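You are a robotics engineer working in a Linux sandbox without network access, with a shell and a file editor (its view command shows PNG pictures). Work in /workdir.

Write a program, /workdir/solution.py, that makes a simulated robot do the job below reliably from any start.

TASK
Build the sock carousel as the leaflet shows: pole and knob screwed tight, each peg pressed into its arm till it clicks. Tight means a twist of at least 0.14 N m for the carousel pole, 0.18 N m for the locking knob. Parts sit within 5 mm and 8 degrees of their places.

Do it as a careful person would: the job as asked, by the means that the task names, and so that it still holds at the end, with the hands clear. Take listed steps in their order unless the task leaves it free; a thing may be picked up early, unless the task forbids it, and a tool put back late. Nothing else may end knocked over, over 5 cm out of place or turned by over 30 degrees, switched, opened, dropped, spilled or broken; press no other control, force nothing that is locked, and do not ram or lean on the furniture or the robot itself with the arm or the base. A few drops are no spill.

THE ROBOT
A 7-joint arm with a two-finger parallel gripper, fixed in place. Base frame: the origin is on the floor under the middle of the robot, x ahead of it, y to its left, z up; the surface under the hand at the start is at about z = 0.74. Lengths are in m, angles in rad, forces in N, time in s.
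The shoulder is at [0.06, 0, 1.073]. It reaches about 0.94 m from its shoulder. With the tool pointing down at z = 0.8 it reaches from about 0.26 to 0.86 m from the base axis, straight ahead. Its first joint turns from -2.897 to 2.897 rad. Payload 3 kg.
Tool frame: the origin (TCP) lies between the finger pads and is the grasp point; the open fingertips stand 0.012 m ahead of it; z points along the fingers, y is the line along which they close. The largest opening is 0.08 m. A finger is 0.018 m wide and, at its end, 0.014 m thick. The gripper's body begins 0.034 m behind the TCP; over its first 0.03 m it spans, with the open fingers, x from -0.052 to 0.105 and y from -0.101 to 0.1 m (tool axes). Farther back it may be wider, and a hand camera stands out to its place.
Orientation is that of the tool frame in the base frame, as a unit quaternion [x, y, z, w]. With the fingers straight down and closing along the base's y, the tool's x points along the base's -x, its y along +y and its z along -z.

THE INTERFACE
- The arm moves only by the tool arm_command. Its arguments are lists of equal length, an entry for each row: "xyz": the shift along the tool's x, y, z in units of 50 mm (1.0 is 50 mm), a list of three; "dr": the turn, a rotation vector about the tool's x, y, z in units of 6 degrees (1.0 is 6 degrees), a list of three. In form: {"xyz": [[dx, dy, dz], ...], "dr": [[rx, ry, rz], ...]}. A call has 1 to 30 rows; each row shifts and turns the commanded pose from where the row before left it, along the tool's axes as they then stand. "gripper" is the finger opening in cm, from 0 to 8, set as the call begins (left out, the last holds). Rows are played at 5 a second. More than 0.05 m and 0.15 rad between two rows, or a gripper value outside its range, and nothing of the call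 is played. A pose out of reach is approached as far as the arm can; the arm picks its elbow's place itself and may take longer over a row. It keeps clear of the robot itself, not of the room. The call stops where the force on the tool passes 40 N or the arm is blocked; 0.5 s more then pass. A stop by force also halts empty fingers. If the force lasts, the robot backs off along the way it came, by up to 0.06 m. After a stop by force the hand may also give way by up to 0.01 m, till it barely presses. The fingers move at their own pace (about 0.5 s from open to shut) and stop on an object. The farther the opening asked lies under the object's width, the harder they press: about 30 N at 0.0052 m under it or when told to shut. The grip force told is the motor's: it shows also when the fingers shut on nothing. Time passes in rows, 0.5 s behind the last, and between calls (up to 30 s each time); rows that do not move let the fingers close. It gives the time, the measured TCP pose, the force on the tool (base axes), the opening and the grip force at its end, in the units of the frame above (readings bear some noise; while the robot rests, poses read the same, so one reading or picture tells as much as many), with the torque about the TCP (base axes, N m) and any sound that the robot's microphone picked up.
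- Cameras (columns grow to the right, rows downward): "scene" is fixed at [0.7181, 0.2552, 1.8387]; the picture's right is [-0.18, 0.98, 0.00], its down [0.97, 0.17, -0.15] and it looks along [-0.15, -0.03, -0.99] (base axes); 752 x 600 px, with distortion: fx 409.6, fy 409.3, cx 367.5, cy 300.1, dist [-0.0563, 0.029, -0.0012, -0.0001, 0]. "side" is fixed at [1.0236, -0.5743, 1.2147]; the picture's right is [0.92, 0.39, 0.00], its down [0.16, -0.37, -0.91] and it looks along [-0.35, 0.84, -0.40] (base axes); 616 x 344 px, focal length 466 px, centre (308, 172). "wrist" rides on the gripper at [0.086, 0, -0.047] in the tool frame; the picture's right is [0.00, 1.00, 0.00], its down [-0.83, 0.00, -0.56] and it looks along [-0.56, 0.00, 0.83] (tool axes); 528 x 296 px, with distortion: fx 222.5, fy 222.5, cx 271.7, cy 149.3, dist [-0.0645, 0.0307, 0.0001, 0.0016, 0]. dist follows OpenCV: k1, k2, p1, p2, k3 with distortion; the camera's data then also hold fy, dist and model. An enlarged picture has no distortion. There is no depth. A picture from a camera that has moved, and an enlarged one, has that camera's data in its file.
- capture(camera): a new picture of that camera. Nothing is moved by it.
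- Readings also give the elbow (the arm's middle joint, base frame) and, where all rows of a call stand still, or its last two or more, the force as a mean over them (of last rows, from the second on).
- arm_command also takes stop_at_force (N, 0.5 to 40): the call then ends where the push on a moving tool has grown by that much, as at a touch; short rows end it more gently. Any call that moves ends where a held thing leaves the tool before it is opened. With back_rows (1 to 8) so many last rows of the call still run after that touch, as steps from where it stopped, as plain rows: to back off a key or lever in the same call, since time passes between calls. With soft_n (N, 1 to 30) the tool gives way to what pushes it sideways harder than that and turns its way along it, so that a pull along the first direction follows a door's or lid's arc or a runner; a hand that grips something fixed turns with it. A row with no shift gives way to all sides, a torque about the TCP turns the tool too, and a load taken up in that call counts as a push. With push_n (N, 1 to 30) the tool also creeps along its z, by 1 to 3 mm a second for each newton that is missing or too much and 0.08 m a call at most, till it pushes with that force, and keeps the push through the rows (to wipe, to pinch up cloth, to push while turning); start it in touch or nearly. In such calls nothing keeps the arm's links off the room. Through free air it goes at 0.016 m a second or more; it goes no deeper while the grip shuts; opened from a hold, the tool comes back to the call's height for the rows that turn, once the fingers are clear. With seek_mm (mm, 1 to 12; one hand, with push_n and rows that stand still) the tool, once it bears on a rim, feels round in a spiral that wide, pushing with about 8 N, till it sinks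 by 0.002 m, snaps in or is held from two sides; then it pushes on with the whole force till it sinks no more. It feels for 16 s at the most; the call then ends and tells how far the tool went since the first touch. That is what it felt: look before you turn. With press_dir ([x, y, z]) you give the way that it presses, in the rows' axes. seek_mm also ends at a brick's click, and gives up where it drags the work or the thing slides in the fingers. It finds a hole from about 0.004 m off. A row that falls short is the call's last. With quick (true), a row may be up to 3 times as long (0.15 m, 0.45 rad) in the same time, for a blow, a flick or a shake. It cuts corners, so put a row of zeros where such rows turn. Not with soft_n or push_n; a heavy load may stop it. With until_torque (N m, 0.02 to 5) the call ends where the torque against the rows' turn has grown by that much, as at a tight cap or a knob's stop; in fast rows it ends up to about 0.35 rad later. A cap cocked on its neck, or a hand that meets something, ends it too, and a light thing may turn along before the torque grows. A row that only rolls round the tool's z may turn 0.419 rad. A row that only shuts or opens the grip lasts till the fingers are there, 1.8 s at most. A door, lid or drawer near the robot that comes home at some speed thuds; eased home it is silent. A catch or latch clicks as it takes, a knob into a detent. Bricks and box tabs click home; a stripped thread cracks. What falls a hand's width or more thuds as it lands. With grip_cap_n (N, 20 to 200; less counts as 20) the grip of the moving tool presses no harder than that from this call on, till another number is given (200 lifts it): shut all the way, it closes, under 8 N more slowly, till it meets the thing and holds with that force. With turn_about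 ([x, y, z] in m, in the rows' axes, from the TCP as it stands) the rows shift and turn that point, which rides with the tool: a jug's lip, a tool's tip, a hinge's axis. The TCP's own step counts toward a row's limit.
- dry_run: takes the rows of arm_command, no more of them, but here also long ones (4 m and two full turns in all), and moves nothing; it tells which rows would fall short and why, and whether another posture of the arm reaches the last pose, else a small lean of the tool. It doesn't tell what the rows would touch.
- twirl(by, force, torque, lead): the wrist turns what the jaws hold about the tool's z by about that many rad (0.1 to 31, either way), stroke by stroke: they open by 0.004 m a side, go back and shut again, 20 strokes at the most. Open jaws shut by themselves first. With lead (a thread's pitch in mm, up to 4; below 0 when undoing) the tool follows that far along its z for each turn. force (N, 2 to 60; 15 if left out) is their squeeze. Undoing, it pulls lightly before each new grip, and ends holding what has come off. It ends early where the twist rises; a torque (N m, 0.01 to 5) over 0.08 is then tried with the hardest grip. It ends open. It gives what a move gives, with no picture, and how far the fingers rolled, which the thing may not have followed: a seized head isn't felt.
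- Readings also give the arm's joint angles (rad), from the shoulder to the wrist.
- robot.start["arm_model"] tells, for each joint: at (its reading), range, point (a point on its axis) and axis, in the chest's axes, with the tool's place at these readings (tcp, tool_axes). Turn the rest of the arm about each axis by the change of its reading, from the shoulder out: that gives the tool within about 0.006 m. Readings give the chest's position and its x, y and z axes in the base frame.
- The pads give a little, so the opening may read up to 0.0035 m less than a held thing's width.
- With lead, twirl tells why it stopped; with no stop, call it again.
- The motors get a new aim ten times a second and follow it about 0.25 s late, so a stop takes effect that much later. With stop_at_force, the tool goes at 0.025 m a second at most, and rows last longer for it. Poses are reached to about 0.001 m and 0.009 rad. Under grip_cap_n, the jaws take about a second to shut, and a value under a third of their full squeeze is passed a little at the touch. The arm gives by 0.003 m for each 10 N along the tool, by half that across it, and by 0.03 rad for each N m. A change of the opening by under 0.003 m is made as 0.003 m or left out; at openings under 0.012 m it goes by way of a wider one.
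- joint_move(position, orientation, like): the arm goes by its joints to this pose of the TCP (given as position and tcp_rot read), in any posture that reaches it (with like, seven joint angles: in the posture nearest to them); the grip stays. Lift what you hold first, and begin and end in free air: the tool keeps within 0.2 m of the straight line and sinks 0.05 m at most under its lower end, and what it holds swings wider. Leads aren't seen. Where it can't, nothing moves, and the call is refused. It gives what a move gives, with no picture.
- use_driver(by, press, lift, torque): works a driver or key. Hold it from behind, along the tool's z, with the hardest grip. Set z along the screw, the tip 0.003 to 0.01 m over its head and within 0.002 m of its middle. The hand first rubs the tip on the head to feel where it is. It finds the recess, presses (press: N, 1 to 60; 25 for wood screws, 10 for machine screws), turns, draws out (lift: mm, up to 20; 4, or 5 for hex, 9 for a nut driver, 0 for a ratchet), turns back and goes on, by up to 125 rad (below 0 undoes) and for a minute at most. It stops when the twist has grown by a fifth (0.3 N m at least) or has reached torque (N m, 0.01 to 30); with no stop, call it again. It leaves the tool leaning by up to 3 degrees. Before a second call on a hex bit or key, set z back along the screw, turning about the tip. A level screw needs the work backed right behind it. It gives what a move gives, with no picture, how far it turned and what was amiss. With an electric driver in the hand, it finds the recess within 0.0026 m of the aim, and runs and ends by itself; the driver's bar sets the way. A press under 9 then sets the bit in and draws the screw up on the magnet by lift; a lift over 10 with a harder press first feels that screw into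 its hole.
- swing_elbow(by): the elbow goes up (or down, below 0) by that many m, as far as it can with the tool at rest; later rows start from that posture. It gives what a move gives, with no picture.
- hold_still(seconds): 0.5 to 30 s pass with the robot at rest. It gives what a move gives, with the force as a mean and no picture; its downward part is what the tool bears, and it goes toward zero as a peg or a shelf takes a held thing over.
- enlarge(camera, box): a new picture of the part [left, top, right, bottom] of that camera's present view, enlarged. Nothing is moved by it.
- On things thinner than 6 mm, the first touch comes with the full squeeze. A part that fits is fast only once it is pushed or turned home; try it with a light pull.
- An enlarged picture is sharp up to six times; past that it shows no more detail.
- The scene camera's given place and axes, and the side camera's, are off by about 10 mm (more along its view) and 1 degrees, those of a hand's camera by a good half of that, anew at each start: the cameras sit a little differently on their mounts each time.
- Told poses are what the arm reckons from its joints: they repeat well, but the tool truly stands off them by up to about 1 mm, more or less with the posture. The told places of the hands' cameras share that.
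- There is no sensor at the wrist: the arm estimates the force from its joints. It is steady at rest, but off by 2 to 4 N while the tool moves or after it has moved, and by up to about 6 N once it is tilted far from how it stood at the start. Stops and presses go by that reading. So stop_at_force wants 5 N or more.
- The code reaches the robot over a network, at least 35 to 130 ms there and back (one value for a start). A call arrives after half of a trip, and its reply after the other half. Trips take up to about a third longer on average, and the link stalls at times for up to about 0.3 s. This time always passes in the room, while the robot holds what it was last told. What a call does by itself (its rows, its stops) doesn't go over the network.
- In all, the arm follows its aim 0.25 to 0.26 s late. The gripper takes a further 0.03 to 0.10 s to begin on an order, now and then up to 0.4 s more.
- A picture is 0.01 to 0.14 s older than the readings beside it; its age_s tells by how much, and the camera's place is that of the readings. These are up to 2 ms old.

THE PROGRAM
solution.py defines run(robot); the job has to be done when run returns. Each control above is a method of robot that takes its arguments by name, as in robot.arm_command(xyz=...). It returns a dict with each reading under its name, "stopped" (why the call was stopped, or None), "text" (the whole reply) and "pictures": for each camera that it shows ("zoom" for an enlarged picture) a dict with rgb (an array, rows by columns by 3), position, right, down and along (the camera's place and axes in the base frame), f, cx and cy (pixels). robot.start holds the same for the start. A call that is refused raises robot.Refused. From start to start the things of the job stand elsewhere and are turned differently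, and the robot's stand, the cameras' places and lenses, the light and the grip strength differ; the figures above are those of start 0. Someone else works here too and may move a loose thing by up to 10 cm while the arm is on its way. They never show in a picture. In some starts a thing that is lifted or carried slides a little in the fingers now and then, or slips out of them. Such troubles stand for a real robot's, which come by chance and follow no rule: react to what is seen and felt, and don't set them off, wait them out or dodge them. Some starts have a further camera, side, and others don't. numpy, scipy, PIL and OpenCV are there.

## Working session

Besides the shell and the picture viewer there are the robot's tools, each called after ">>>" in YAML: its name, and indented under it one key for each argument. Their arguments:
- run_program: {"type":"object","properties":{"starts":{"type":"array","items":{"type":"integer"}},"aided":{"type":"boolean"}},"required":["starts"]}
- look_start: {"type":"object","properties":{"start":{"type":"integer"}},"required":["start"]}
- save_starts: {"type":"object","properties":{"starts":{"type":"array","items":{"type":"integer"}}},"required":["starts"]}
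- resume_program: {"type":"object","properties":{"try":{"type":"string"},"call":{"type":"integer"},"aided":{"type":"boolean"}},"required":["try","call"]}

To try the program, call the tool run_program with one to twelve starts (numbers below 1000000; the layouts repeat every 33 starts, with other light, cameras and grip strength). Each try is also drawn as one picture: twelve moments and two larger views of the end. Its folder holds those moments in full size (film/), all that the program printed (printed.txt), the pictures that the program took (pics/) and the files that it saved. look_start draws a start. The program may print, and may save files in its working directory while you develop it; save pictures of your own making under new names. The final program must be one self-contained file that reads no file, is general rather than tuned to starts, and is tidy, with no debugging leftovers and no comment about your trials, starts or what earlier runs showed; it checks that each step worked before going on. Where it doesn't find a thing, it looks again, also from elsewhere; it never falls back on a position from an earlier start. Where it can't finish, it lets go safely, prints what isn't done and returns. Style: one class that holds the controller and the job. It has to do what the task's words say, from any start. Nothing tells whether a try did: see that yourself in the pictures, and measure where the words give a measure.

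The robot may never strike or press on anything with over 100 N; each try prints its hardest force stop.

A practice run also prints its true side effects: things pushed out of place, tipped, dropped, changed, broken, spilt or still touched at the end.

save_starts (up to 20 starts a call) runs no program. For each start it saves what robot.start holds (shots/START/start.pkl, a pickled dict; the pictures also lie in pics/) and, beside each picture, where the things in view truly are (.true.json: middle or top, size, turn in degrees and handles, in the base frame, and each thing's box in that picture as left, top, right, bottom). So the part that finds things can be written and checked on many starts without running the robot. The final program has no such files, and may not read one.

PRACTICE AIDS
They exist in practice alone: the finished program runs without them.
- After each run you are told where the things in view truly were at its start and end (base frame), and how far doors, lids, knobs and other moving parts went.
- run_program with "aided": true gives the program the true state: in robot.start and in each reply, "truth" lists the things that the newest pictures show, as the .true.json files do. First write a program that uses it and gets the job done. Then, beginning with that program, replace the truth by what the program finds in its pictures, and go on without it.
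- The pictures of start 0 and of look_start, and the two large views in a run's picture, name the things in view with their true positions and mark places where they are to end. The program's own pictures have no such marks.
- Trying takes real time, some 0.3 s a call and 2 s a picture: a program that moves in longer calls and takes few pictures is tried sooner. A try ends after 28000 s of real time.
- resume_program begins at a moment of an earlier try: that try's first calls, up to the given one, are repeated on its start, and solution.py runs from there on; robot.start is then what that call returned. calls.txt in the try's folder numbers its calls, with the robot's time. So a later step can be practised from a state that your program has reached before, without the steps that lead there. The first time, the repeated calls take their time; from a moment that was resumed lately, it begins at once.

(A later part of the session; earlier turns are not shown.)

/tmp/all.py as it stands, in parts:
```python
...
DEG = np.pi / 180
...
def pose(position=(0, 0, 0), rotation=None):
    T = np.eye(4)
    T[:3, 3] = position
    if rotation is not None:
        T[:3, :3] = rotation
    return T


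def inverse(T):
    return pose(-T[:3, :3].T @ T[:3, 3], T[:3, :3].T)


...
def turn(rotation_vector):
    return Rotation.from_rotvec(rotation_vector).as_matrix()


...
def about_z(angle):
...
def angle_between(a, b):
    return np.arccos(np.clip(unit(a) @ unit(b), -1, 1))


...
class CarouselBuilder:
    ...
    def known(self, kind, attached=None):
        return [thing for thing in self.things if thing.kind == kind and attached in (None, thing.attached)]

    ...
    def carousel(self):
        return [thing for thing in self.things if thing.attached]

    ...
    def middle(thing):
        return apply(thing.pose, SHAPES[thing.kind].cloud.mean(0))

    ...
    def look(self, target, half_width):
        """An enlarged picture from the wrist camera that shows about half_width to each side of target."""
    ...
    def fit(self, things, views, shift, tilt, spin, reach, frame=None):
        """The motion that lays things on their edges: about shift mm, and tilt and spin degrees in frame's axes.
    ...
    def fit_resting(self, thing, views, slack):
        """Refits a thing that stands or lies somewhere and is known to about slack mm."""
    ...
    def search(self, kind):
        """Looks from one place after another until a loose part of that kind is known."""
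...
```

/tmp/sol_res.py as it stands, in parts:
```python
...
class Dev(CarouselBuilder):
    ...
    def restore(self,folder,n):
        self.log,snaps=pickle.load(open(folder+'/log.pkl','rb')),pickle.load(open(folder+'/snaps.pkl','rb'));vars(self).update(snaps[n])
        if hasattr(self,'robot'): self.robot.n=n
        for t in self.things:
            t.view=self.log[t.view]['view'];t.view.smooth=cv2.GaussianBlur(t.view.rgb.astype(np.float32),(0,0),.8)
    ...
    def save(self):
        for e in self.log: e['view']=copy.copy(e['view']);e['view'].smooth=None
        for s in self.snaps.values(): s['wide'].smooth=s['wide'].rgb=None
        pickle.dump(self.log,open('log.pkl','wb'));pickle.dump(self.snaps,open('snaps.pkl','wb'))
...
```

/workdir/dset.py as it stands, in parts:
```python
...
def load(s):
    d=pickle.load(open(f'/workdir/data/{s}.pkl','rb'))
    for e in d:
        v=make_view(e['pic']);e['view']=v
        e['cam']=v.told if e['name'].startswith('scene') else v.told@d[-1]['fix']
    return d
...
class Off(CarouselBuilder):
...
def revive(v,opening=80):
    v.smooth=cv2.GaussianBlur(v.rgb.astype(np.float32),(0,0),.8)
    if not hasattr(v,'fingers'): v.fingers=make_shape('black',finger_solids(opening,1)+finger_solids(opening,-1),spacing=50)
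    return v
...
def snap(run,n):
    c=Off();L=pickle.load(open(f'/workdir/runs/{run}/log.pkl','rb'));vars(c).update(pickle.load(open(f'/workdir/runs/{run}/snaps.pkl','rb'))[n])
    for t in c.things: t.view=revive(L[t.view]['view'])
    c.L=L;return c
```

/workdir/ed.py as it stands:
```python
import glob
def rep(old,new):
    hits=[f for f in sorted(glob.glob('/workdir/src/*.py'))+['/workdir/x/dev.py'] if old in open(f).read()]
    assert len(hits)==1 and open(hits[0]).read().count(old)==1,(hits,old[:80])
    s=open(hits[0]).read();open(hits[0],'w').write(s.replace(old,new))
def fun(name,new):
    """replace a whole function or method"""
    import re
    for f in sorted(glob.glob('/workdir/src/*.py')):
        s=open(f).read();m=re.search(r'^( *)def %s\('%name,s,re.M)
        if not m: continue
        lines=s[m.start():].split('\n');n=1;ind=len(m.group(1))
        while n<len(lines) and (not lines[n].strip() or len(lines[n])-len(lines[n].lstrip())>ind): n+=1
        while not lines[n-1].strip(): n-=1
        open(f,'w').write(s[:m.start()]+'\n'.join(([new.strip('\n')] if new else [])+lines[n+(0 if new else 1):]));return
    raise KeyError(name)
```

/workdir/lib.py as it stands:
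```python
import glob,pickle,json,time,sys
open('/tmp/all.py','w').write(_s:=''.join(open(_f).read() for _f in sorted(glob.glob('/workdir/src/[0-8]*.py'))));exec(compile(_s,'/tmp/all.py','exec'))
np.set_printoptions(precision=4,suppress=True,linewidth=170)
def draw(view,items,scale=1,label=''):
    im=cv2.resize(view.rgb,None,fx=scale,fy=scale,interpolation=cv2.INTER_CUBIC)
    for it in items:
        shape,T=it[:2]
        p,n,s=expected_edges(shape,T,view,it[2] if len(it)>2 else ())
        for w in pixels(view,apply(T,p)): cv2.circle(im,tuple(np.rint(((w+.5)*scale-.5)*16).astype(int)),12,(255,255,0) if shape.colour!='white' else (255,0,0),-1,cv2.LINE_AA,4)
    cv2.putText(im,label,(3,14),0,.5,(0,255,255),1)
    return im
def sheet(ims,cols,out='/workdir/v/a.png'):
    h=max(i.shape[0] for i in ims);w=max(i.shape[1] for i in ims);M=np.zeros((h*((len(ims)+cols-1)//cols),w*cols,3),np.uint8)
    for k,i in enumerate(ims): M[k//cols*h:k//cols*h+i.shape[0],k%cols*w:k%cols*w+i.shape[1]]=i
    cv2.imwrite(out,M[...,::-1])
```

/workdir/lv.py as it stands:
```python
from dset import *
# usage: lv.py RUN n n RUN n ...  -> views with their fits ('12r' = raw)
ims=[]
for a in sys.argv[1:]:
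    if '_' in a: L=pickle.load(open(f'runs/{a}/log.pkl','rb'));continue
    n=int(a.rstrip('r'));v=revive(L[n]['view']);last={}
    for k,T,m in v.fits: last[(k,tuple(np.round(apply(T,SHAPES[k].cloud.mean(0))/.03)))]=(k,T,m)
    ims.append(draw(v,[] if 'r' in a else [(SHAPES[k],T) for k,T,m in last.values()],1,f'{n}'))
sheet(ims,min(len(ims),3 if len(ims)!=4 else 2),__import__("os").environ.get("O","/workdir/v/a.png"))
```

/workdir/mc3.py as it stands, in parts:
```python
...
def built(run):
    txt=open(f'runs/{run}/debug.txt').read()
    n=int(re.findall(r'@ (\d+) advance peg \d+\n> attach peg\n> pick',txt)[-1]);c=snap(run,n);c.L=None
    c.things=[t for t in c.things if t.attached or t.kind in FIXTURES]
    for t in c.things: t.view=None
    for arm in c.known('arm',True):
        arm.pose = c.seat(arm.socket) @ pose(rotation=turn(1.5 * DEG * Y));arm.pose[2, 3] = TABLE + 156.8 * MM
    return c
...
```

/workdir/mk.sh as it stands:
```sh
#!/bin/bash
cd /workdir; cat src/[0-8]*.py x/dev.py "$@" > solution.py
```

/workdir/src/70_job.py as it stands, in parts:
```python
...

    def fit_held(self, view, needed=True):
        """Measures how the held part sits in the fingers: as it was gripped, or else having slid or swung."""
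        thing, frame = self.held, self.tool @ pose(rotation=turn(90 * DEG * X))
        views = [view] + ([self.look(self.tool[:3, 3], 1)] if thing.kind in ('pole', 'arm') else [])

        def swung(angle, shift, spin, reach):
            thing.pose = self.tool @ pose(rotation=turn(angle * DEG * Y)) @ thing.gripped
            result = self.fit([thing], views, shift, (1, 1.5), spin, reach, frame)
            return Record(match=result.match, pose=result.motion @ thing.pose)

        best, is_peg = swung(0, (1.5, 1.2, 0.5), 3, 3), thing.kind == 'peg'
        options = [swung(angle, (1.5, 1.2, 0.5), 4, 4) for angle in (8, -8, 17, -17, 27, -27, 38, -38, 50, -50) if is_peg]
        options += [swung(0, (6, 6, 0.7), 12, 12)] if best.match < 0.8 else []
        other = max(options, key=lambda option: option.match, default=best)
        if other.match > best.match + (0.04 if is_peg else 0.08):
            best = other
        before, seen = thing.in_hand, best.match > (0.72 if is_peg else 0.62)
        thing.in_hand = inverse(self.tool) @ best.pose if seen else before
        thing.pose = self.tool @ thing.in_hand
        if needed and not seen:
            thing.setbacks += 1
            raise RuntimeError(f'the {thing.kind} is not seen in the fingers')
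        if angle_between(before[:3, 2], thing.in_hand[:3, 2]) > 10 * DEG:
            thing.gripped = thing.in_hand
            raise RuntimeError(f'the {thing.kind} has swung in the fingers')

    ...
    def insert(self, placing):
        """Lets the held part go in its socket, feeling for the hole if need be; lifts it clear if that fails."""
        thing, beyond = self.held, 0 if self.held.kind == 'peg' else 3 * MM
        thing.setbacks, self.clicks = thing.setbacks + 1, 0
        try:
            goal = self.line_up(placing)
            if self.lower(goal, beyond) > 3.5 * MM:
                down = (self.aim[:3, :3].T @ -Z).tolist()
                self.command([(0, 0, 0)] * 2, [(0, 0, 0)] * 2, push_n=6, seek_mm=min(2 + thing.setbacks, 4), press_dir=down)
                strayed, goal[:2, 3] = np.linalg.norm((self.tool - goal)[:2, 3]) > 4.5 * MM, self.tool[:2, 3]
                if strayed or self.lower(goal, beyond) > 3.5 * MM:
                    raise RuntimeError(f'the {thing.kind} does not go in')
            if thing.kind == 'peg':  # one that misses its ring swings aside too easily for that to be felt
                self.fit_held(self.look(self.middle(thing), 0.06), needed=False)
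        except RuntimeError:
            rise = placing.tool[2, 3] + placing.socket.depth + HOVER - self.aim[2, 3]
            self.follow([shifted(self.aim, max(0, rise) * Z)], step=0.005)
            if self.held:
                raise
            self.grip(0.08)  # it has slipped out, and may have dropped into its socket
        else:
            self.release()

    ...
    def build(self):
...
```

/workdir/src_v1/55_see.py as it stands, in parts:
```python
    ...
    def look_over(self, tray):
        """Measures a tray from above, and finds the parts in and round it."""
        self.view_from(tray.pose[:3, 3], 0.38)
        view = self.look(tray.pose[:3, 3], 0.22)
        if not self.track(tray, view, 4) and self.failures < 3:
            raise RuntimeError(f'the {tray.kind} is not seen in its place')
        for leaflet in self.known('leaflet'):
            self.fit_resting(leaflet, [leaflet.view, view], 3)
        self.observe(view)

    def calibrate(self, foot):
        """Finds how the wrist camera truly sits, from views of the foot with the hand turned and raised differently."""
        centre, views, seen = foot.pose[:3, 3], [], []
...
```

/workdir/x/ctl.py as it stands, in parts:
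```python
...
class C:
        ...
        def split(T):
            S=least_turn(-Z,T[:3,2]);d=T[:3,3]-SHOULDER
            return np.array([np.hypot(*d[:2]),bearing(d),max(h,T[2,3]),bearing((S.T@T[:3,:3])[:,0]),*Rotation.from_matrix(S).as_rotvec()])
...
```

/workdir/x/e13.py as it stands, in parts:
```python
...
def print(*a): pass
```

```bash
cd /workdir && cat > /tmp/e.py <<'E'
from ed import *
fun('fit_held','''
    def fit_swung(self, views, angle, shift=(1.5, 1.2, 0.5), slack=4):
        """Fits the held part, starting from how it was gripped but swung between the pads by angle degrees."""
        thing = self.held
        thing.pose = self.tool @ pose(rotation=turn(angle * DEG * Y)) @ thing.gripped
        result = self.fit([thing], views, shift, (1, 1.5), slack, slack, self.tool @ pose(rotation=turn(90 * DEG * X)))
        result.in_hand, thing.pose = inverse(self.tool) @ result.motion @ thing.pose, self.tool @ thing.in_hand
        return result

    def fit_held(self, view):
        """Measures how the held part sits in the fingers: as it was gripped, or else having slid or swung."""
        thing, before, is_peg = self.held, self.held.in_hand, self.held.kind == 'peg'
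        views = [view] + ([self.look(self.tool[:3, 3], 1)] if thing.kind in ('pole', 'arm') else [])
        best = self.fit_swung(views, 0, slack=3)
        options = [self.fit_swung(views, angle) for angle in (8, -8, 17, -17, 27, -27, 38, -38) if is_peg]
        options += [self.fit_swung(views, 0, (6, 6, 0.7), 12)] if best.match < 0.8 else []
        other = max(options, key=lambda option: option.match, default=best)
        if other.match > best.match + (0.04 if is_peg else 0.08):
            best = other
        if best.match < (0.72 if is_peg else 0.62):
            thing.setbacks += 1
            raise RuntimeError(f'the {thing.kind} is not seen in the fingers')
        thing.pose, thing.in_hand = self.tool @ best.in_hand, best.in_hand
        if angle_between(before[:3, 2], thing.in_hand[:3, 2]) > 10 * DEG:
            thing.gripped = thing.in_hand
            raise RuntimeError(f'the {thing.kind} has swung in the fingers')

    def check_entered(self, peg):
        """A peg that misses its ring swings aside too easily for that to be felt: looks for it before the peg is let go."""
        views = [self.look(self.middle(peg), 0.06)]
        swung = max((self.fit_swung(views, angle) for angle in (30, -30, 40, -40, 50, -50)), key=lambda option: option.match)
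        if swung.match > max(0.72, self.fit_swung(views, 0).match + 0.08):
            peg.gripped = peg.in_hand = swung.in_hand
            raise RuntimeError('the peg has missed its ring')
''')
rep("""            if thing.kind == 'peg':  # one that misses its ring swings aside too easily for that to be felt
                self.fit_held(self.look(self.middle(thing), 0.06), needed=False)
""","""            if thing.kind == 'peg':
                self.check_entered(thing)
""")
E
PYTHONPATH=$PYTHONPATH:. python3 /tmp/e.py; sed -n 75,90p runs/053_start57/debug.txt | cut -c1-200; grep -n "^@" runs/053_start55/debug.txt | tail -10; for r in runs/053_*; do grep -c "stopped in row" $r/debug.txt; grep "plan peg \[" $r/debug.txt | awk '{print}' | tail -12 | cut -c1-110 | uniq | awk 'NR%2==0'; done
```

```text
look 10
  fit peg tray [10] match [0.46] n 388 [-1.6 -0.1 -0. ] [ 0.  -0.  -0.3 -0. ] at [619.2 440.5 740. ] tilt 0.0
  fit peg tray [10] match [0.46] n 388 [-1.6 -0.1 -0. ] [ 0.  -0.  -0.3 -0. ] at [619.2 440.5 740. ] tilt 0.0
! survey RuntimeError('the peg tray is not seen in its place')
< survey cpu 9.7
> survey
   .25 47.9 [ 570.4  421.6 1180.4] F [1.0, 0.4, -1.9] Mz -0.15 o 0.0801 q [0.4, 0.1, 0.3, 1.9, -0.3, 0.7, -2.6]
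> view_from 0.6
> travel
   .26 49.7 [ 444.4  378.2 1239.9] F [2.0, -0.1, -0.2] Mz -0.06 o 0.0801 q [0.5, -0.4, 0.3, 2.3, -0.3, 0.6, -2.5]
look 11
> observe
  found peg tray [609.  400.8 764.3] tilt 0 merit 1.88
  found foot [333.7 515.1 748.5] tilt 0 merit 1.94
  found leaflet [608.1 731.2 880. ] tilt 0 merit 1.75
> view_from 0.6
580:@ 268 advance peg 0
657:@ 289 advance peg 0
688:@ 302 advance peg 0
765:@ 324 advance peg 0
796:@ 337 advance peg 0
876:@ 359 advance peg 0
904:@ 369 advance peg 0
986:@ 394 advance peg 0
1016:@ 406 advance peg 0
1128:@ 443 advance peg 0
9
  plan peg [718.   7. 785.] c1.2 slant 0 lean 0 w22 o36   2 in_hand [-0.  0. 62.]
  plan peg [683.  41. 785.] c1.2 slant 0 lean 0 w22 o36   2 in_hand [-0.1  0.  62. ]
  plan peg [820. 144. 756.] c3.0 slant 16 lean -6 w22 o36   2 in_hand [47.9 -0.  28.7]
  plan peg [819. 146. 753.] c2.6 slant 16 lean 6 w22 o36   2 in_hand [-47.9  -0.   28.7]
  plan peg [ 792. -111.  756.] c1.3 slant 30 lean 0 w22 o36   3 in_hand [33.7  0.  48.1]
  plan peg [ 854. -119.  751.] c0.9 slant 30 lean 0 w22 o36   2 in_hand [39.7  0.  36.6]
13
  plan peg [606. 330. 786.] c0.9 slant 15 lean 0 w22 o36   2 in_hand [-16.   -0.   59.9]
  plan peg [761. 251. 759.] c1.4 slant 30 lean 0 w22 o36   3 in_hand [35.6  0.  46.4]
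  plan peg [704. 390. 754.] c1.7 slant 8 lean 0 w22 o36  stage 2 in_hand [-52.    0.    8.7]
  plan peg [169. 631. 756.] c0.9 slant 38 lean 0 w22 o36   2 in_hand [35.6  0.  40.9]
  plan peg [719. 272. 753.] c3.3 slant 15 lean 0 w60 o74 rough stage 2 in_hand [  3.1 -30.   11.6]
  plan peg [170. 630. 756.] c0.8 slant 30 lean 0 w22 o36   2 in_hand [39.9 -0.  36.4]
13
  plan peg [670.  84. 785.] c0.7 slant 0 lean 0 w22 o36   2 in_hand [ 0. -0. 62.]
  plan peg [704.  48. 785.] c0.7 slant 0 lean 0 w22 o36   2 in_hand [-0.  0. 62.]
  plan peg [829. 160. 756.] c0.8 slant 38 lean 0 w22 o36   2 in_hand [35.6  0.  40.9]
  plan peg [894.  38. 754.] c2.3 slant 15 lean 0 w22 o36   2 in_hand [-47.9   0.   23.1]
  plan peg [759. -45. 754.] c3.9 slant 15 lean 0 w60 o74 rough stage 3 in_hand [  0.5 -30.   11.9]
  plan peg [380. 542. 756.] c0.8 slant 38 lean 0 w22 o36   2 in_hand [35.9 -0.  40.7]
11
  plan peg [545. 355. 785.] c0.7 slant 0 lean 0 w22 o36   2 in_hand [-0.  0. 62.]
  plan peg [496. 368. 785.] c0.6 slant 0 lean 0 w22 o36   2 in_hand [-0.1 -0.  62. ]
  plan peg [660. 481. 756.] c0.8 slant 38 lean 0 w22 o36   2 in_hand [35.7 -0.  40.8]
  plan peg [730. 443. 753.] c1.8 slant 30 lean 0 w22 o36   2 in_hand [44.9  0.  34.7]
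  plan peg [736. 316. 756.] c2.3 slant 15 lean 0 w22 o36  stage 2 in_hand [51.7  0.   8.5]
```

```bash
cd /workdir && grep -n "fit peg tray" runs/053_start57/debug.txt | head -8 | cut -c1-160; python3 lv.py 053_start57 10 10r 80 93 101 108; cat > /tmp/t.py <<'E'
import glob,re,numpy as np
ms=[]
for f in sorted(glob.glob('runs/0[3-5]*/debug.txt')):
    txt=open(f).read()
    if '  cal [' not in txt: continue
    txt=txt[txt.index('  cal ['):]
    m=re.search(r'look (\d+)\n  fit peg tray \[\1\] match \[(.*?)\]',txt)
    a=re.search(r'look (\d+)\n  fit arm tray \[\1\] match \[(.*?)\]',txt)
    if m and a: ms.append((float(m.group(2)),float(a.group(2))))
print(np.sort(np.array(ms),0)[:14].T,len(ms))
E
python3 /tmp/t.py
```

```text
56:  fit peg tray [0] match [0.66] n 190 [-5.1  5.8  0. ] [ 0.  -0.  -0.1  0. ] at [621.  440.5 740. ] tilt 0.0
76:  fit peg tray [10] match [0.46] n 388 [-1.6 -0.1 -0. ] [ 0.  -0.  -0.3 -0. ] at [619.2 440.5 740. ] tilt 0.0
77:  fit peg tray [10] match [0.46] n 388 [-1.6 -0.1 -0. ] [ 0.  -0.  -0.3 -0. ] at [619.2 440.5 740. ] tilt 0.0
136:  fit peg tray [11] match [0.91] n 217 [ 0.2 -0.3  0. ] [ 0.  -0.   0.1  0. ] at [619.3 441.2 740. ] tilt 0.0
156:  fit peg tray [21] match [0.73] n 380 [ 1.1  0.  -0. ] [-0.   0.   0.1  0. ] at [620.4 441.3 740. ] tilt 0.0
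179:  fit peg tray [22] match [0.82] n 265 [-0.4  1.1 -0. ] [-0.  -0.  -0.2 -0. ] at [620.1 442.3 740. ] tilt 0.0
263:  fit peg tray [31] match [0.93] n 257 [ 0.6 -1.3 -0. ] [0.  0.  0.3 0. ] at [620.5 441.1 739.9] tilt 0.0
304:  fit peg tray [35] match [0.] n 0 [0. 0. 0.] [0. 0. 0. 0.] at [620.5 441.1 739.9] tilt 0.0
[[0.46 0.61 0.63 0.64 0.64 0.64 0.64 0.65 0.65 0.66 0.66 0.66 0.66 0.66]
 [0.61 0.64 0.64 0.66 0.67 0.67 0.67 0.67 0.69 0.7  0.7  0.7  0.73 0.75]] 67
```

View /workdir/v/a.png

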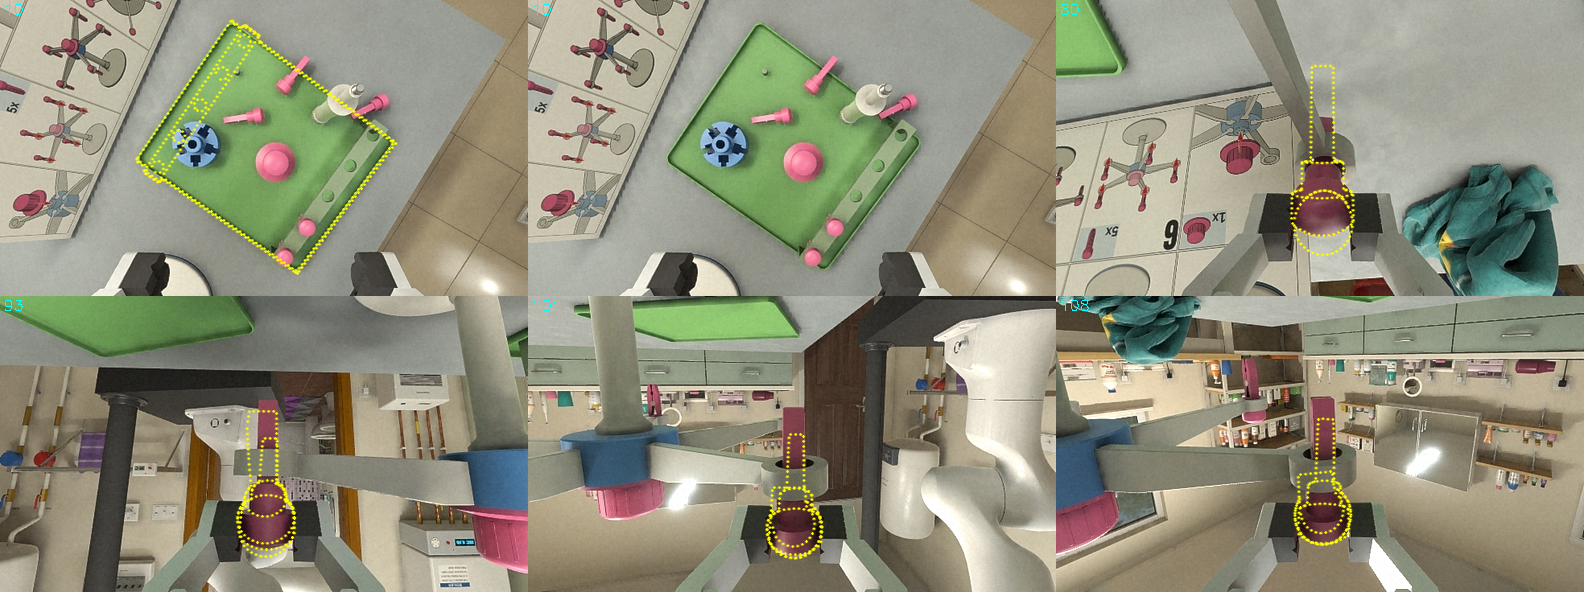

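```bash
cd /workdir && cat > /tmp/e.py <<'E'
from ed import *
rep("""        view = self.look(tray.pose[:3, 3], 0.22)
""","""        view = self.look(tray.pose[:3, 3], 0.22)

        def match(guess):
            tray.pose = guess
            return self.fit_resting(tray, [view], 4).match

        if not self.carousel():  # from afar, the tray's two ends look much alike
            tray.pose = max(tray.pose, tray.pose @ pose(rotation=about_z(np.pi)), key=match)
""")
E
PYTHONPATH=$PYTHONPATH:. python3 /tmp/e.py; cat > /tmp/t.py <<'E'
from dset import *
import re
for run in sys.argv[1:]:
    L=pickle.load(open(f'runs/{run}/log.pkl','rb'));txt=open(f'runs/{run}/debug.txt').read();txt=txt[txt.index('  cal ['):]
    n=int(re.search(r'look (\d+)\n  fit peg tray \[\1\] match',txt).group(1));e=L[n]
    c=Off(e['error']);c.things=[Record(kind=k,pose=T,attached=False) for k,T in e['things']];v=revive(e['view']);tray=c.known('peg tray')[0];T=tray.pose;o=[]
    for g in (T,T@pose(rotation=about_z(np.pi))):
        tray.pose=g;o.append(round(c.fit_resting(tray,[v],4).match,2))
    print(run,o)
E
OMP_NUM_THREADS=1 PYTHONPATH=$PYTHONPATH:. python3 /tmp/t.py $(cd runs; ls -d 049_* 053_*); grep -n "^@" runs/053_start57/debug.txt | tail -10
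```

```text
049_start114 [np.float64(0.67), np.float64(0.44)]
049_start115 [np.float64(0.72), np.float64(0.43)]
049_start116 [np.float64(0.68), np.float64(0.4)]
049_start117 [np.float64(0.68), np.float64(0.48)]
049_start118 [np.float64(0.66), np.float64(0.45)]
049_start132 [np.float64(0.73), np.float64(0.43)]
049_start133 [np.float64(0.68), np.float64(0.39)]
049_start134 [np.float64(0.74), np.float64(0.44)]
049_start135 [np.float64(0.75), np.float64(0.48)]
049_start136 [np.float64(0.73), np.float64(0.47)]
053_start53 [np.float64(0.72), np.float64(0.46)]
053_start54 [np.float64(0.66), np.float64(0.43)]
053_start55 [np.float64(0.72), np.float64(0.47)]
053_start57 [np.float64(0.46), np.float64(0.73)]
638:@ 291 advance peg 0
713:@ 310 advance peg 0
737:@ 322 advance peg 0
812:@ 343 advance peg 0
840:@ 353 advance peg 0
925:@ 379 advance peg 0
954:@ 390 advance peg 0
1045:@ 416 advance peg 0
1073:@ 426 advance peg 0
1159:@ 453 advance peg 0
```

```bash
cd /workdir && cat > /tmp/res.py <<'F'
class Fault(Dev):
    picks=0;blind=False
    def pick(self,kind):
        s=super().pick(kind)
        if s.base and self.picks<2:
            t=self.held;self.picks+=1;self.blind=self.picks==1
            t.in_hand=t.gripped=pose(rotation=turn((17 if self.picks==1 else -17)*DEG*Y))@t.in_hand
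        return s
    def fit_held(self,view):
        if not self.blind: super().fit_held(view)
    def insert(self,p):
        try: return super().insert(p)
        finally: self.blind=False
def run(robot):
    robot.start.setdefault('pictures',{})['wrist']=dict(rgb=np.zeros((8,8,3),np.uint8),f=1,cx=1,cy=1,right=X,down=Y,along=Z,position=X)
    c=Fault(robot);c.restore('/workdir/runs/053_start57',353);m=c.missing;stop=max(len(m())-2,0);c.missing=lambda:m()*(len(m())>stop)
    try: c.build()
    finally:
        c.save();print('t %d cpu %.0f'%(c.reply['time_s'],time.process_time()),len(c.errors),'; '.join(list(dict.fromkeys(c.errors))[:5]))
F
./mk.sh /tmp/res.py
```

```text
(no output)
```

>>> resume_program:
  try: "053_start57"
  call: 353

```text
start 57: the program ran to its end; ended at 1008 s after 107 calls; force stops 0; side effects: none; picture: runs/054_start57/film.png
truly, at the start (base frame, m): weighted carousel foot middle [0.336, 0.514, 0.761], turned 141.0 degrees; slotted hub middle [0.595, 0.539, 0.764], turned -16.0 degrees; carousel arm middle [0.062, 0.436, 0.755], turned 10.0 degrees; carousel arm middle [0.052, 0.491, 0.755], turned 10.0 degrees; carousel arm middle [0.042, 0.546, 0.755], turned 10.0 degrees; carousel arm middle [0.031, 0.601, 0.755], turned 10.0 degrees; carousel arm middle [0.021, 0.656, 0.755], turned 10.0 degrees; carousel pole middle [0.698, 0.384, 0.83], turned -43.0 degrees; locking knob middle [0.61, 0.423, 0.76], turned 166.0 degrees; swivel peg middle [0.496, 0.369, 0.777], turned -16.0 degrees; swivel peg middle [0.544, 0.356, 0.777], turned -16.0 degrees; swivel peg middle [0.656, 0.49, 0.752], turned 117.0 degrees; swivel peg middle [0.737, 0.442, 0.757], turned 164.0 degrees; swivel peg middle [0.73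, 0.323, 0.755], turned -13.0 degrees; green peg tray middle [0.621, 0.444, 0.767], turned -16.0 degrees
truly, at the end (base frame, m): weighted carousel foot middle [0.337, 0.509, 0.761], turned 120.0 degrees; slotted hub middle [0.337, 0.509, 0.91], turned 87.0 degrees; carousel arm middle [0.38, 0.44, 0.904], turned -58.0 degrees; carousel arm middle [0.26, 0.539, 0.904], turned 160.0 degrees; carousel arm middle [0.285, 0.446, 0.905], turned -129.0 degrees; carousel arm middle [0.416, 0.53, 0.904], turned 15.0 degrees; carousel arm middle [0.342, 0.591, 0.904], turned 86.0 degrees; carousel pole middle [0.337, 0.509, 0.856], turned -140.0 degrees; locking knob middle [0.337, 0.509, 0.933], turned 64.0 degrees; swivel peg middle [0.469, 0.544, 0.885], turned 15.0 degrees; swivel peg middle [0.346, 0.646, 0.885], turned 68.0 degrees; swivel peg middle [0.209, 0.557, 0.885], turned 74.0 degrees; swivel peg middle [0.409, 0.393, 0.885], turned -7.0 degrees; swivel peg middle [0.73, 0.323, 0.755], turned -15.0 degrees
The carousel is built.
t 1007 cpu 46 4 jump@823: it found no way there; nothing moved; jump@832: it found no way there; nothing moved; jump@840: it found no way there; nothing moved; insert@888: the peg has swung in the fingers
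```

```bash
cd /workdir; grep -v "fit foot\|fit peg tray" runs/054_start57/debug.txt | awk '/fit peg \[/{n++; if(n>1) next} !/fit peg \[/{n=0} {print}' | cut -c1-215 | head -150
```

```text
   .0 780.0 [ 286.1  416.8 1099.8] F [2.1, -1.5, -2.7] Mz 0.1 o 0.0 q [0.9, -0.5, 0.3, 2.8, 0.3, 0.2, -3.4] 1.20 times; it has an f, cx and cy of its own
@ 353 advance peg 0
> attach peg
> pick peg
> plan peg
  plan peg [660. 481. 753.] c1.3 slant 38 lean 0 w22 o36   2 in_hand [36.9 -0.  42.6]
   .354 783.3 [ 286.2  417.  1099.8] F [2.2, -1.6, -2.7] Mz 0.11 o 0.0359 q [0.9, -0.5, 0.3, 2.8, 0.3, 0.2, -3.4]
> travel
   .355 790.0 [ 429.7  505.6 1052.3] F [0.7, 0.2, -0.9] Mz 0.01 o 0.0359 q [0.6, 0.1, 0.4, 2.2, 0.4, 0.5, -1.6]
   .356 796.5 [595.4 509.7 923. ] F [-0.1, 0.6, 0.0] Mz -0.09 o 0.0359 q [0.6, 0.7, 0.1, 1.5, 0.6, 0.8, 0.1]
   .357 800.9 [667.3 465.7 819.5] F [-0.2, -0.3, 0.7] Mz -0.23 o 0.0359 q [0.5, 1.0, -0.0, 1.2, 0.8, 1.1, 1.2]
look 111
> observe
  fit peg [111] match [0.99] n 109 [ 0.4 -0.3  2.6] [-1.9 -0.5 -0.4 -3.5] at [643.3 513.9 749.8] tilt 80.8
> plan peg
  plan peg [660. 481. 756.] c0.8 slant 38 lean 0 w22 o36   2 in_hand [35.6 -0.  40.9]
   .359 805.2 [667.1 467.2 821.4] F [1.7, 0.7, 0.4] Mz -0.42 o 0.0359 q [0.5, 1.0, -0.0, 1.2, 0.8, 1.1, 1.2]
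   .360 808.1 [667.5 467.  760.8] F [0.2, 0.8, 0.4] Mz -0.05 o 0.0359 q [0.5, 1.2, 0.0, 1.1, 0.8, 1.0, 1.2]
   .361 809.1 [667.4 467.  760.7] F [0.2, 1.0, 0.2] Mz -0.11 o 0.0208 q [0.5, 1.2, 0.0, 1.1, 0.8, 1.0, 1.2]
   .362 812.0 [667.5 466.8 821.2] F [1.1, 0.1, 0.1] Mz -0.4 o 0.0208 q [0.5, 1.0, -0.0, 1.2, 0.8, 1.0, 1.2]
< pick cpu 5.9
> insert
> view_from 0.17
> travel
   .363 817.6 [188.  495.4 989.3] F [0.5, 0.0, -0.2] Mz -0.06 o 0.0208 q [1.2, -0.0, 0.1, 2.4, 0.2, 0.8, 1.8]
look 112
  fit arm [112] match [0.86] n 100 [ 0.  -1.1 -0.1] [ 0.2 -0.1  0.1 -0. ] at [338.3 508.9 896.4] tilt 1.4
> travel
   .365 822.3 [ 209.6  560.4 1087.9] F [0.5, 1.2, 1.9] Mz 0.01 o 0.0208 q [2.3, 0.6, -0.9, 1.6, -0.4, 1.7, 2.1] out of reach, approached as far as the arm can: row 19 (row 19: the arm would meet the robot's body; sh
   .366 823.3 [ 209.7  560.1 1140.3] F [0.9, 1.1, 0.2] Mz 0.01 o 0.0208 q [2.3, 0.6, -0.9, 1.5, -0.5, 1.7, 2.0]
> jump
! jump Refused('it found no way there; nothing moved')
< attach cpu 6.5
@ 367 advance peg 1
> attach peg
> insert
> view_from 0.17
> travel
   .368 827.7 [188.6 495.3 990.8] F [-1.1, 0.2, -0.1] Mz -0.13 o 0.0208 q [2.1, -0.0, -0.8, 2.4, 0.2, 0.8, 1.8]
look 113
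  fit arm [113] match [0.87] n 100 [ 0.1 -0.2 -0.1] [ 0.1 -0.1  0.  -0. ] at [338.4 509.2 895.9] tilt 1.3
> travel
   .370 831.4 [ 221.2  553.2 1029.9] F [2.7, 0.6, 0.8] Mz -0.21 o 0.0208 q [2.3, 0.7, -0.9, 1.7, -0.3, 1.5, 2.1] out of reach, approached as far as the arm can: row 13 (row 13: the arm would meet the robot's body; s
   .371 832.6 [ 221.   552.9 1140.4] F [1.4, 0.4, 0.4] Mz -0.06 o 0.0208 q [2.3, 0.6, -1.0, 1.5, -0.4, 1.7, 2.0]
> jump
! jump Refused('it found no way there; nothing moved')
@ 372 advance peg 2
> attach peg
> insert
> view_from 0.17
> travel
   .373 835.9 [211.  503.1 972.1] F [-0.4, -1.5, 0.8] Mz -0.05 o 0.0208 q [2.0, 0.1, -0.8, 2.3, 0.1, 0.8, 1.6]
look 114
  fit arm [114] match [0.9] n 98 [ 0.4  0.4 -0.2] [-0.  -0.1  0.   0. ] at [337.8 508.9 895.6] tilt 1.2
> travel
   .375 839.5 [ 218.8  554.7 1030.5] F [2.7, -0.3, -0.1] Mz -0.19 o 0.0208 q [2.3, 0.7, -0.9, 1.7, -0.4, 1.5, 2.1] out of reach, approached as far as the arm can: row 14 (row 14: the arm would meet the robot's body;
   .376 840.7 [ 220.2  554.2 1140.5] F [1.2, -0.3, -1.7] Mz -0.2 o 0.0208 q [2.3, 0.6, -1.0, 1.5, -0.4, 1.7, 2.0]
> jump
! jump Refused('it found no way there; nothing moved')
@ 377 advance peg 3
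> attach peg
> put_down
> travel
   .378 859.7 [ 62.6 639.9 804.5] F [-0.8, 1.5, 0.9] Mz -0.03 o 0.0208 q [1.7, 0.8, -0.2, 1.5, 0.4, 1.2, 0.3]
   .379 862.3 [ 62.7 640.4 761.4] F [0.2, 2.8, 5.4] Mz 0.02 o 0.0208 q [1.7, 0.9, -0.2, 1.5, 0.4, 1.1, 0.3]
> release
   .380 863.6 [ 62.9 640.2 761.2] F [-1.3, 1.2, 1.8] Mz 0.05 o 0.0317 q [1.7, 0.9, -0.2, 1.5, 0.4, 1.1, 0.3]
   .381 864.8 [ 71.3 655.2 803.3] F [0.7, 0.2, 2.5] Mz -0.32 o 0.0317 q [1.6, 0.9, -0.2, 1.4, 0.3, 1.2, 0.3]
< put_down cpu 12.4
> pick peg
> plan peg
  plan peg [ 55. 627. 757.] c0.9 slant 38 lean 0 w22 o36   2 in_hand [36.4  0.  40.2]
   .382 868.0 [ 71.3 655.1 803.2] F [0.6, 0.1, 2.5] Mz -0.32 o 0.0356 q [1.6, 0.9, -0.2, 1.4, 0.3, 1.2, 0.3]
> travel
   .383 869.9 [ 62.4 641.1 822.4] F [-2.5, 0.5, -0.8] Mz 0.04 o 0.0356 q [1.6, 1.0, -0.1, 1.1, 0.3, 1.6, 0.3]
look 115
> observe
  fit peg [115] match [0.97] n 106 [ 0.4  0.9 -0.4] [ 1.1 -1.2 -0.1 -3.6] at [ 36.5 595.6 750.5] tilt 80.3
> plan peg
  plan peg [ 55. 628. 757.] c0.8 slant 38 lean 0 w22 o36   2 in_hand [35.3  0.  41.1]
< plan cpu 3.0
   .385 874.1 [ 63.2 641.2 822.2] F [-2.3, 0.4, -1.0] Mz 0.02 o 0.0356 q [1.6, 1.0, -0.1, 1.1, 0.3, 1.6, 0.3]
   .386 877.1 [ 63.  641.7 761.8] F [0.2, 2.2, 0.7] Mz 0.07 o 0.0356 q [1.6, 1.1, -0.1, 1.1, 0.4, 1.6, 0.3]
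   .387 878.0 [ 63.1 641.9 761.9] F [1.5, 1.2, 2.3] Mz 0.15 o 0.0208 q [1.6, 1.1, -0.1, 1.0, 0.4, 1.6, 0.3]
   .388 881.0 [ 63.4 641.7 821.2] F [-2.2, 0.7, 0.3] Mz -0.12 o 0.0208 q [1.6, 1.0, -0.1, 1.1, 0.4, 1.6, 0.3]
< pick cpu 5.9
> insert
> travel
   .389 884.4 [210.7 557.  992. ] F [0.3, 0.7, 0.2] Mz -0.14 o 0.0208 q [1.4, 0.1, -0.1, 2.3, 0.5, 0.4, -0.9]
   .390 885.8 [211.1 557.3 972.1] F [-0.3, -0.5, 0.2] Mz -0.08 o 0.0208 q [1.4, 0.1, -0.1, 2.3, 0.6, 0.3, -0.9]
look 116
  fit peg [116] match [0.81] n 81 [-0.2 -0.9 -0.1] [ 0.6 -0.7 -3.5  2.4] at [212.1 556.1 918.4] tilt 3.7
   .392 888.2 [210.5 557.4 992. ] F [-1.2, 0.1, -0.3] Mz -0.52 o 0.0208 q [1.4, 0.1, -0.1, 2.3, 0.5, 0.4, -0.9]
! insert RuntimeError('the peg has swung in the fingers')
< attach cpu 19.5
@ 392 advance peg 4
> attach peg
> insert
> view_from 0.17
> travel
   .393 894.9 [159.7 556.4 976. ] F [0.4, -0.2, 1.1] Mz -0.06 o 0.0208 q [1.4, 0.1, -0.0, 2.2, 0.1, 0.7, -2.6]
   .394 897.6 [154.8 549.6 972.2] F [0.6, 0.3, 1.2] Mz -0.08 o 0.0208 q [1.3, 0.1, 0.1, 2.2, -0.0, 0.8, -3.1]
look 117
  fit arm [117] match [0.93] n 129 [-0.8 -0.2  0. ] [ 0.   0.1 -0.1 -0. ] at [338.6 508.7 895.8] tilt 1.3
> travel
   .396 900.1 [211.8 560.8 992.1] F [-0.5, 0.3, 1.1] Mz -0.11 o 0.0208 q [1.3, 0.7, 0.0, 1.2, -0.1, 1.9, -3.3]
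   .397 901.5 [211.9 560.9 972.3] F [-2.4, 0.4, 0.7] Mz -0.1 o 0.0208 q [1.3, 0.7, 0.0, 1.3, -0.1, 1.9, -3.2]
look 118
  fit peg [118] match [0.99] n 81 [-0.2  0.1  0.1] [ 0.1 -0.1 -0.8 -2.7] at [211.5 559.4 917.8] tilt 0.9
  fit arm [118] match [0.91] n 119 [ 0.5 -0.7 -0.4] [ 0.4  0.1  0.3 -0. ] at [338.5 510.1 895.7] tilt 1.5
   .399 903.3 [211.1 562.5 965.4] F [-1.6, -0.7, 1.6] Mz -0.04 o 0.0208 q [1.3, 0.7, 0.0, 1.3, -0.1, 1.9, -3.2]
look 119
  fit peg [119] match [0.99] n 79 [-0.1  0.3 -0.2] [-0.1  0.1 -0.9 -2.8] at [211.4 560.6 910.7] tilt 0.6
  fit arm [119] match [0.91] n 118 [-0.   0.   0.1] [0.1 0.1 0.1 0. ] at [338.7 510.4 895.9] tilt 1.6
   .401 905.2 [210.7 562.5 960.2] F [-1.4, -1.3, 1.9] Mz -0.12 o 0.0208 q [1.3, 0.7, 0.0, 1.3, -0.1, 1.9, -3.2]
   .402 906.0 [211.9 561.8 960.2] F [-1.2, 1.3, 1.3] Mz -0.12 o 0.0208 q [1.3, 0.7, 0.0, 1.3, -0.1, 1.9, -3.2]
   .403 907.0 [210.7 561.9 960.6] F [0.5, 0.2, 1.7] Mz -0.16 o 0.0208 q [1.3, 0.7, 0.0, 1.3, -0.1, 1.9, -3.2]
   .404 907.8 [210.7 561.9 960.5] F [-1.5, 0.0, 0.2] Mz -0.01 o 0.0208 q [1.3, 0.7, 0.0, 1.3, -0.1, 1.9, -3.2]
   .405 909.9 [211.4 562.1 925.2] F [-1.1, -0.7, 0.8] Mz 0.26 o 0.0208 q [1.4, 0.8, -0.0, 1.3, -0.1, 1.8, -3.3]
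look 120
  fit peg [120] match [0.45] n 91 [-1.9  0.2 -0. ] [ -0.    0.3   1.6 -10.8] at [214. 584. 877.] tilt 27.7
> release
   .407 911.7 [211.1 562.  925.1] F [-1.1, 0.0, 3.0] Mz 0.2 o 0.0317 q [1.4, 0.8, -0.0, 1.3, -0.1, 1.8, -3.2]
   .408 912.9 [214.8 592.  957.9] F [-2.4, -0.8, -0.3] Mz 0.18 o 0.0317 q [1.3, 0.9, -0.0, 1.0, -0.1, 2.0, -3.3]
< insert cpu 3.2
> check_seated peg peg
look 121
  fit peg [121] match [0.98] n 59 [-1.2  0.1  0.3] [-0.7 -2.   0.   1. ] at [211.2 559.2 857.3] tilt 2.0
< attach cpu 3.4
@ 409 advance peg 0
> press_peg peg
   .410 914.1 [214.3 592.3 958.1] F [-1.3, -0.5, -0.3] Mz 0.11 o 0.0 q [1.4, 0.9, -0.0, 1.0, -0.1, 2.0, -3.3]
> travel
   .411 916.5 [211.3 559.1 974. ] F [0.2, 2.0, 0.2] Mz -0.19 o 0.0 q [1.3, 0.2, 0.0, 2.1, -0.0, 0.9, -3.1]
   .412 917.3 [209.3 559.8 940.2] F [-1.0, -0.1, 2.4] Mz -0.22 o 0.0 q [1.3, 0.3, -0.0, 2.1, 0.0, 0.8, -3.2]
   .413 919.0 [208.9 560.6 926.4] F [-0.3, 0.8, 2.5] Mz -0.03 o 0.0 q [1.3, 0.3, -0.0, 2.1, 0.0, 0.8, -3.1] stopped in row 6: the force on the tool changed by as much as was asked; the commanded pose now lies on the
   .414 919.7 [209.8 561.  925.4] F [-0.2, -1.4, 9.5] Mz 0.0 o 0.0 q [1.3, 0.3, -0.0, 2.1, -0.0, 0.8, -3.1]
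   .415 920.5 [209.8 561.2 924.9] F [0.4, -0.6, 12.2] Mz 0.03 o 0.0 q [1.3, 0.3, -0.0, 2.1, -0.0, 0.8, -3.1]
   .416 921.2 [209.6 561.7 924.6] F [-0.3, -0.8, 15.2] Mz 0.01 o 0.0 q [1.3, 0.3, -0.0, 2.1, -0.0, 0.8, -3.1]
   .417 922.0 [209.6 562.1 924. ] F [-1.6, -0.9, 18.2] Mz 0.06 o 0.0 q [1.3, 0.3, -0.0, 2.1, -0.0, 0.8, -3.1] heard: snap
   .418 923.7 [210.2 559.2 958.3] F [-1.3, 0.7, -0.1] Mz -0.18 o 0.0 q [1.3, 0.2, 0.0, 2.1, -0.0, 0.8, -3.1]
> locate_carousel
> view_from 0.38
> travel
   .419 926.0 [ 285.7  415.1 1100.2] F [1.2, -0.4, -0.4] Mz -0.05 o 0.0 q [1.1, -0.5, -0.1, 2.8, -0.2, 0.2, -3.0]
look 122
@ 420 advance peg 0
> attach peg
> pick peg
> plan peg
```

```bash
cd /workdir && sed -i 's/self.blind=self.picks==1/self.blind=True/; s/(17 if self.picks==1 else -17)/(-17 if self.picks==1 else 17)/' /tmp/res.py && ./mk.sh /tmp/res.py
```

```text
(no output)
```

>>> resume_program:
  try: "053_start57"
  call: 353

```text
start 57: the program ran to its end; ended at 1020 s after 120 calls; force stops 0; side effects: none; picture: runs/055_start57/film.png
truly, at the start (base frame, m): weighted carousel foot middle [0.336, 0.514, 0.761], turned 141.0 degrees; slotted hub middle [0.595, 0.539, 0.764], turned -16.0 degrees; carousel arm middle [0.062, 0.436, 0.755], turned 10.0 degrees; carousel arm middle [0.052, 0.491, 0.755], turned 10.0 degrees; carousel arm middle [0.042, 0.546, 0.755], turned 10.0 degrees; carousel arm middle [0.031, 0.601, 0.755], turned 10.0 degrees; carousel arm middle [0.021, 0.656, 0.755], turned 10.0 degrees; carousel pole middle [0.698, 0.384, 0.83], turned -43.0 degrees; locking knob middle [0.61, 0.423, 0.76], turned 166.0 degrees; swivel peg middle [0.496, 0.369, 0.777], turned -16.0 degrees; swivel peg middle [0.544, 0.356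, 0.777], turned -16.0 degrees; swivel peg middle [0.656, 0.49, 0.752], turned 117.0 degrees; swivel peg middle [0.737, 0.442, 0.757], turned 164.0 degrees; swivel peg middle [0.73, 0.323, 0.755], turned -13.0 degrees; green peg tray middle [0.621, 0.444, 0.767], turned -16.0 degrees
truly, at the end (base frame, m): weighted carousel foot middle [0.336, 0.509, 0.761], turned 118.0 degrees; slotted hub middle [0.336, 0.509, 0.91], turned 86.0 degrees; carousel arm middle [0.381, 0.44, 0.904], turned -56.0 degrees; carousel arm middle [0.26, 0.539, 0.904], turned 160.0 degrees; carousel arm middle [0.283, 0.447, 0.905], turned -131.0 degrees; carousel arm middle [0.416, 0.528, 0.904], turned 13.0 degrees; carousel arm middle [0.344, 0.591, 0.904], turned 85.0 degrees; carousel pole middle [0.336, 0.509, 0.856], turned -141.0 degrees; locking knob middle [0.336, 0.509, 0.933], turned 63.0 degrees; swivel peg middle [0.469, 0.54, 0.885], turned 14.0 degrees; swivel peg middle [0.349, 0.645, 0.885], turned 66.0 degrees; swivel peg middle [0.208, 0.558, 0.885], turned 60.0 degrees; swivel peg middle [0.411, 0.395, 0.885], turned -33.0 degrees; swivel peg middle [0.73, 0.323, 0.755], turned -15.0 degrees
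The carousel is built.
t 1020 cpu 31 3 insert@851: the peg has missed its ring; insert@952: the peg has missed its ring; insert@965: the peg has swung in the fingers
```

```bash
cd /workdir && cat src/*.py > solution.py && rm -rf src_v2 && cp -r src src_v2 && md5sum solution.py && wc -l solution.py && (python3 -m pyflakes solution.py 2>&1 | head); python3 - <<'E'
import ast,re
s=open('/workdir/solution.py').read();t=ast.parse(s)
names=[n.name for n in ast.walk(t) if isinstance(n,ast.FunctionDef)]
print('unused',[n for n in names if len(re.findall(r'\b%s\b'%n,s))<2])
print('longest',max(map(len,s.split('\n'))))
print([l for l in s.split('\n') if re.search(r'\bopen\(|pickle|truth|dbg|start \d|print\(',l)])
E
tail -5 solution.py
```

```text
700dd840e6aa38306ac3a764fea9ec0c  solution.py
2147 solution.py
python3.13: No module named pyflakes
unused ['run', '__init__']
longest 151
["            print('The carousel is built.')", '            print(f\'The carousel is not finished, for {error}. Still to be fitted: {", ".join(self.missing())}.\')', "            print(f'The place is not tidied, for {error}.')"]
        self.follow([shifted(self.aim, 0.1 * Z)])


def run(robot):
    CarouselBuilder(robot).build()
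```

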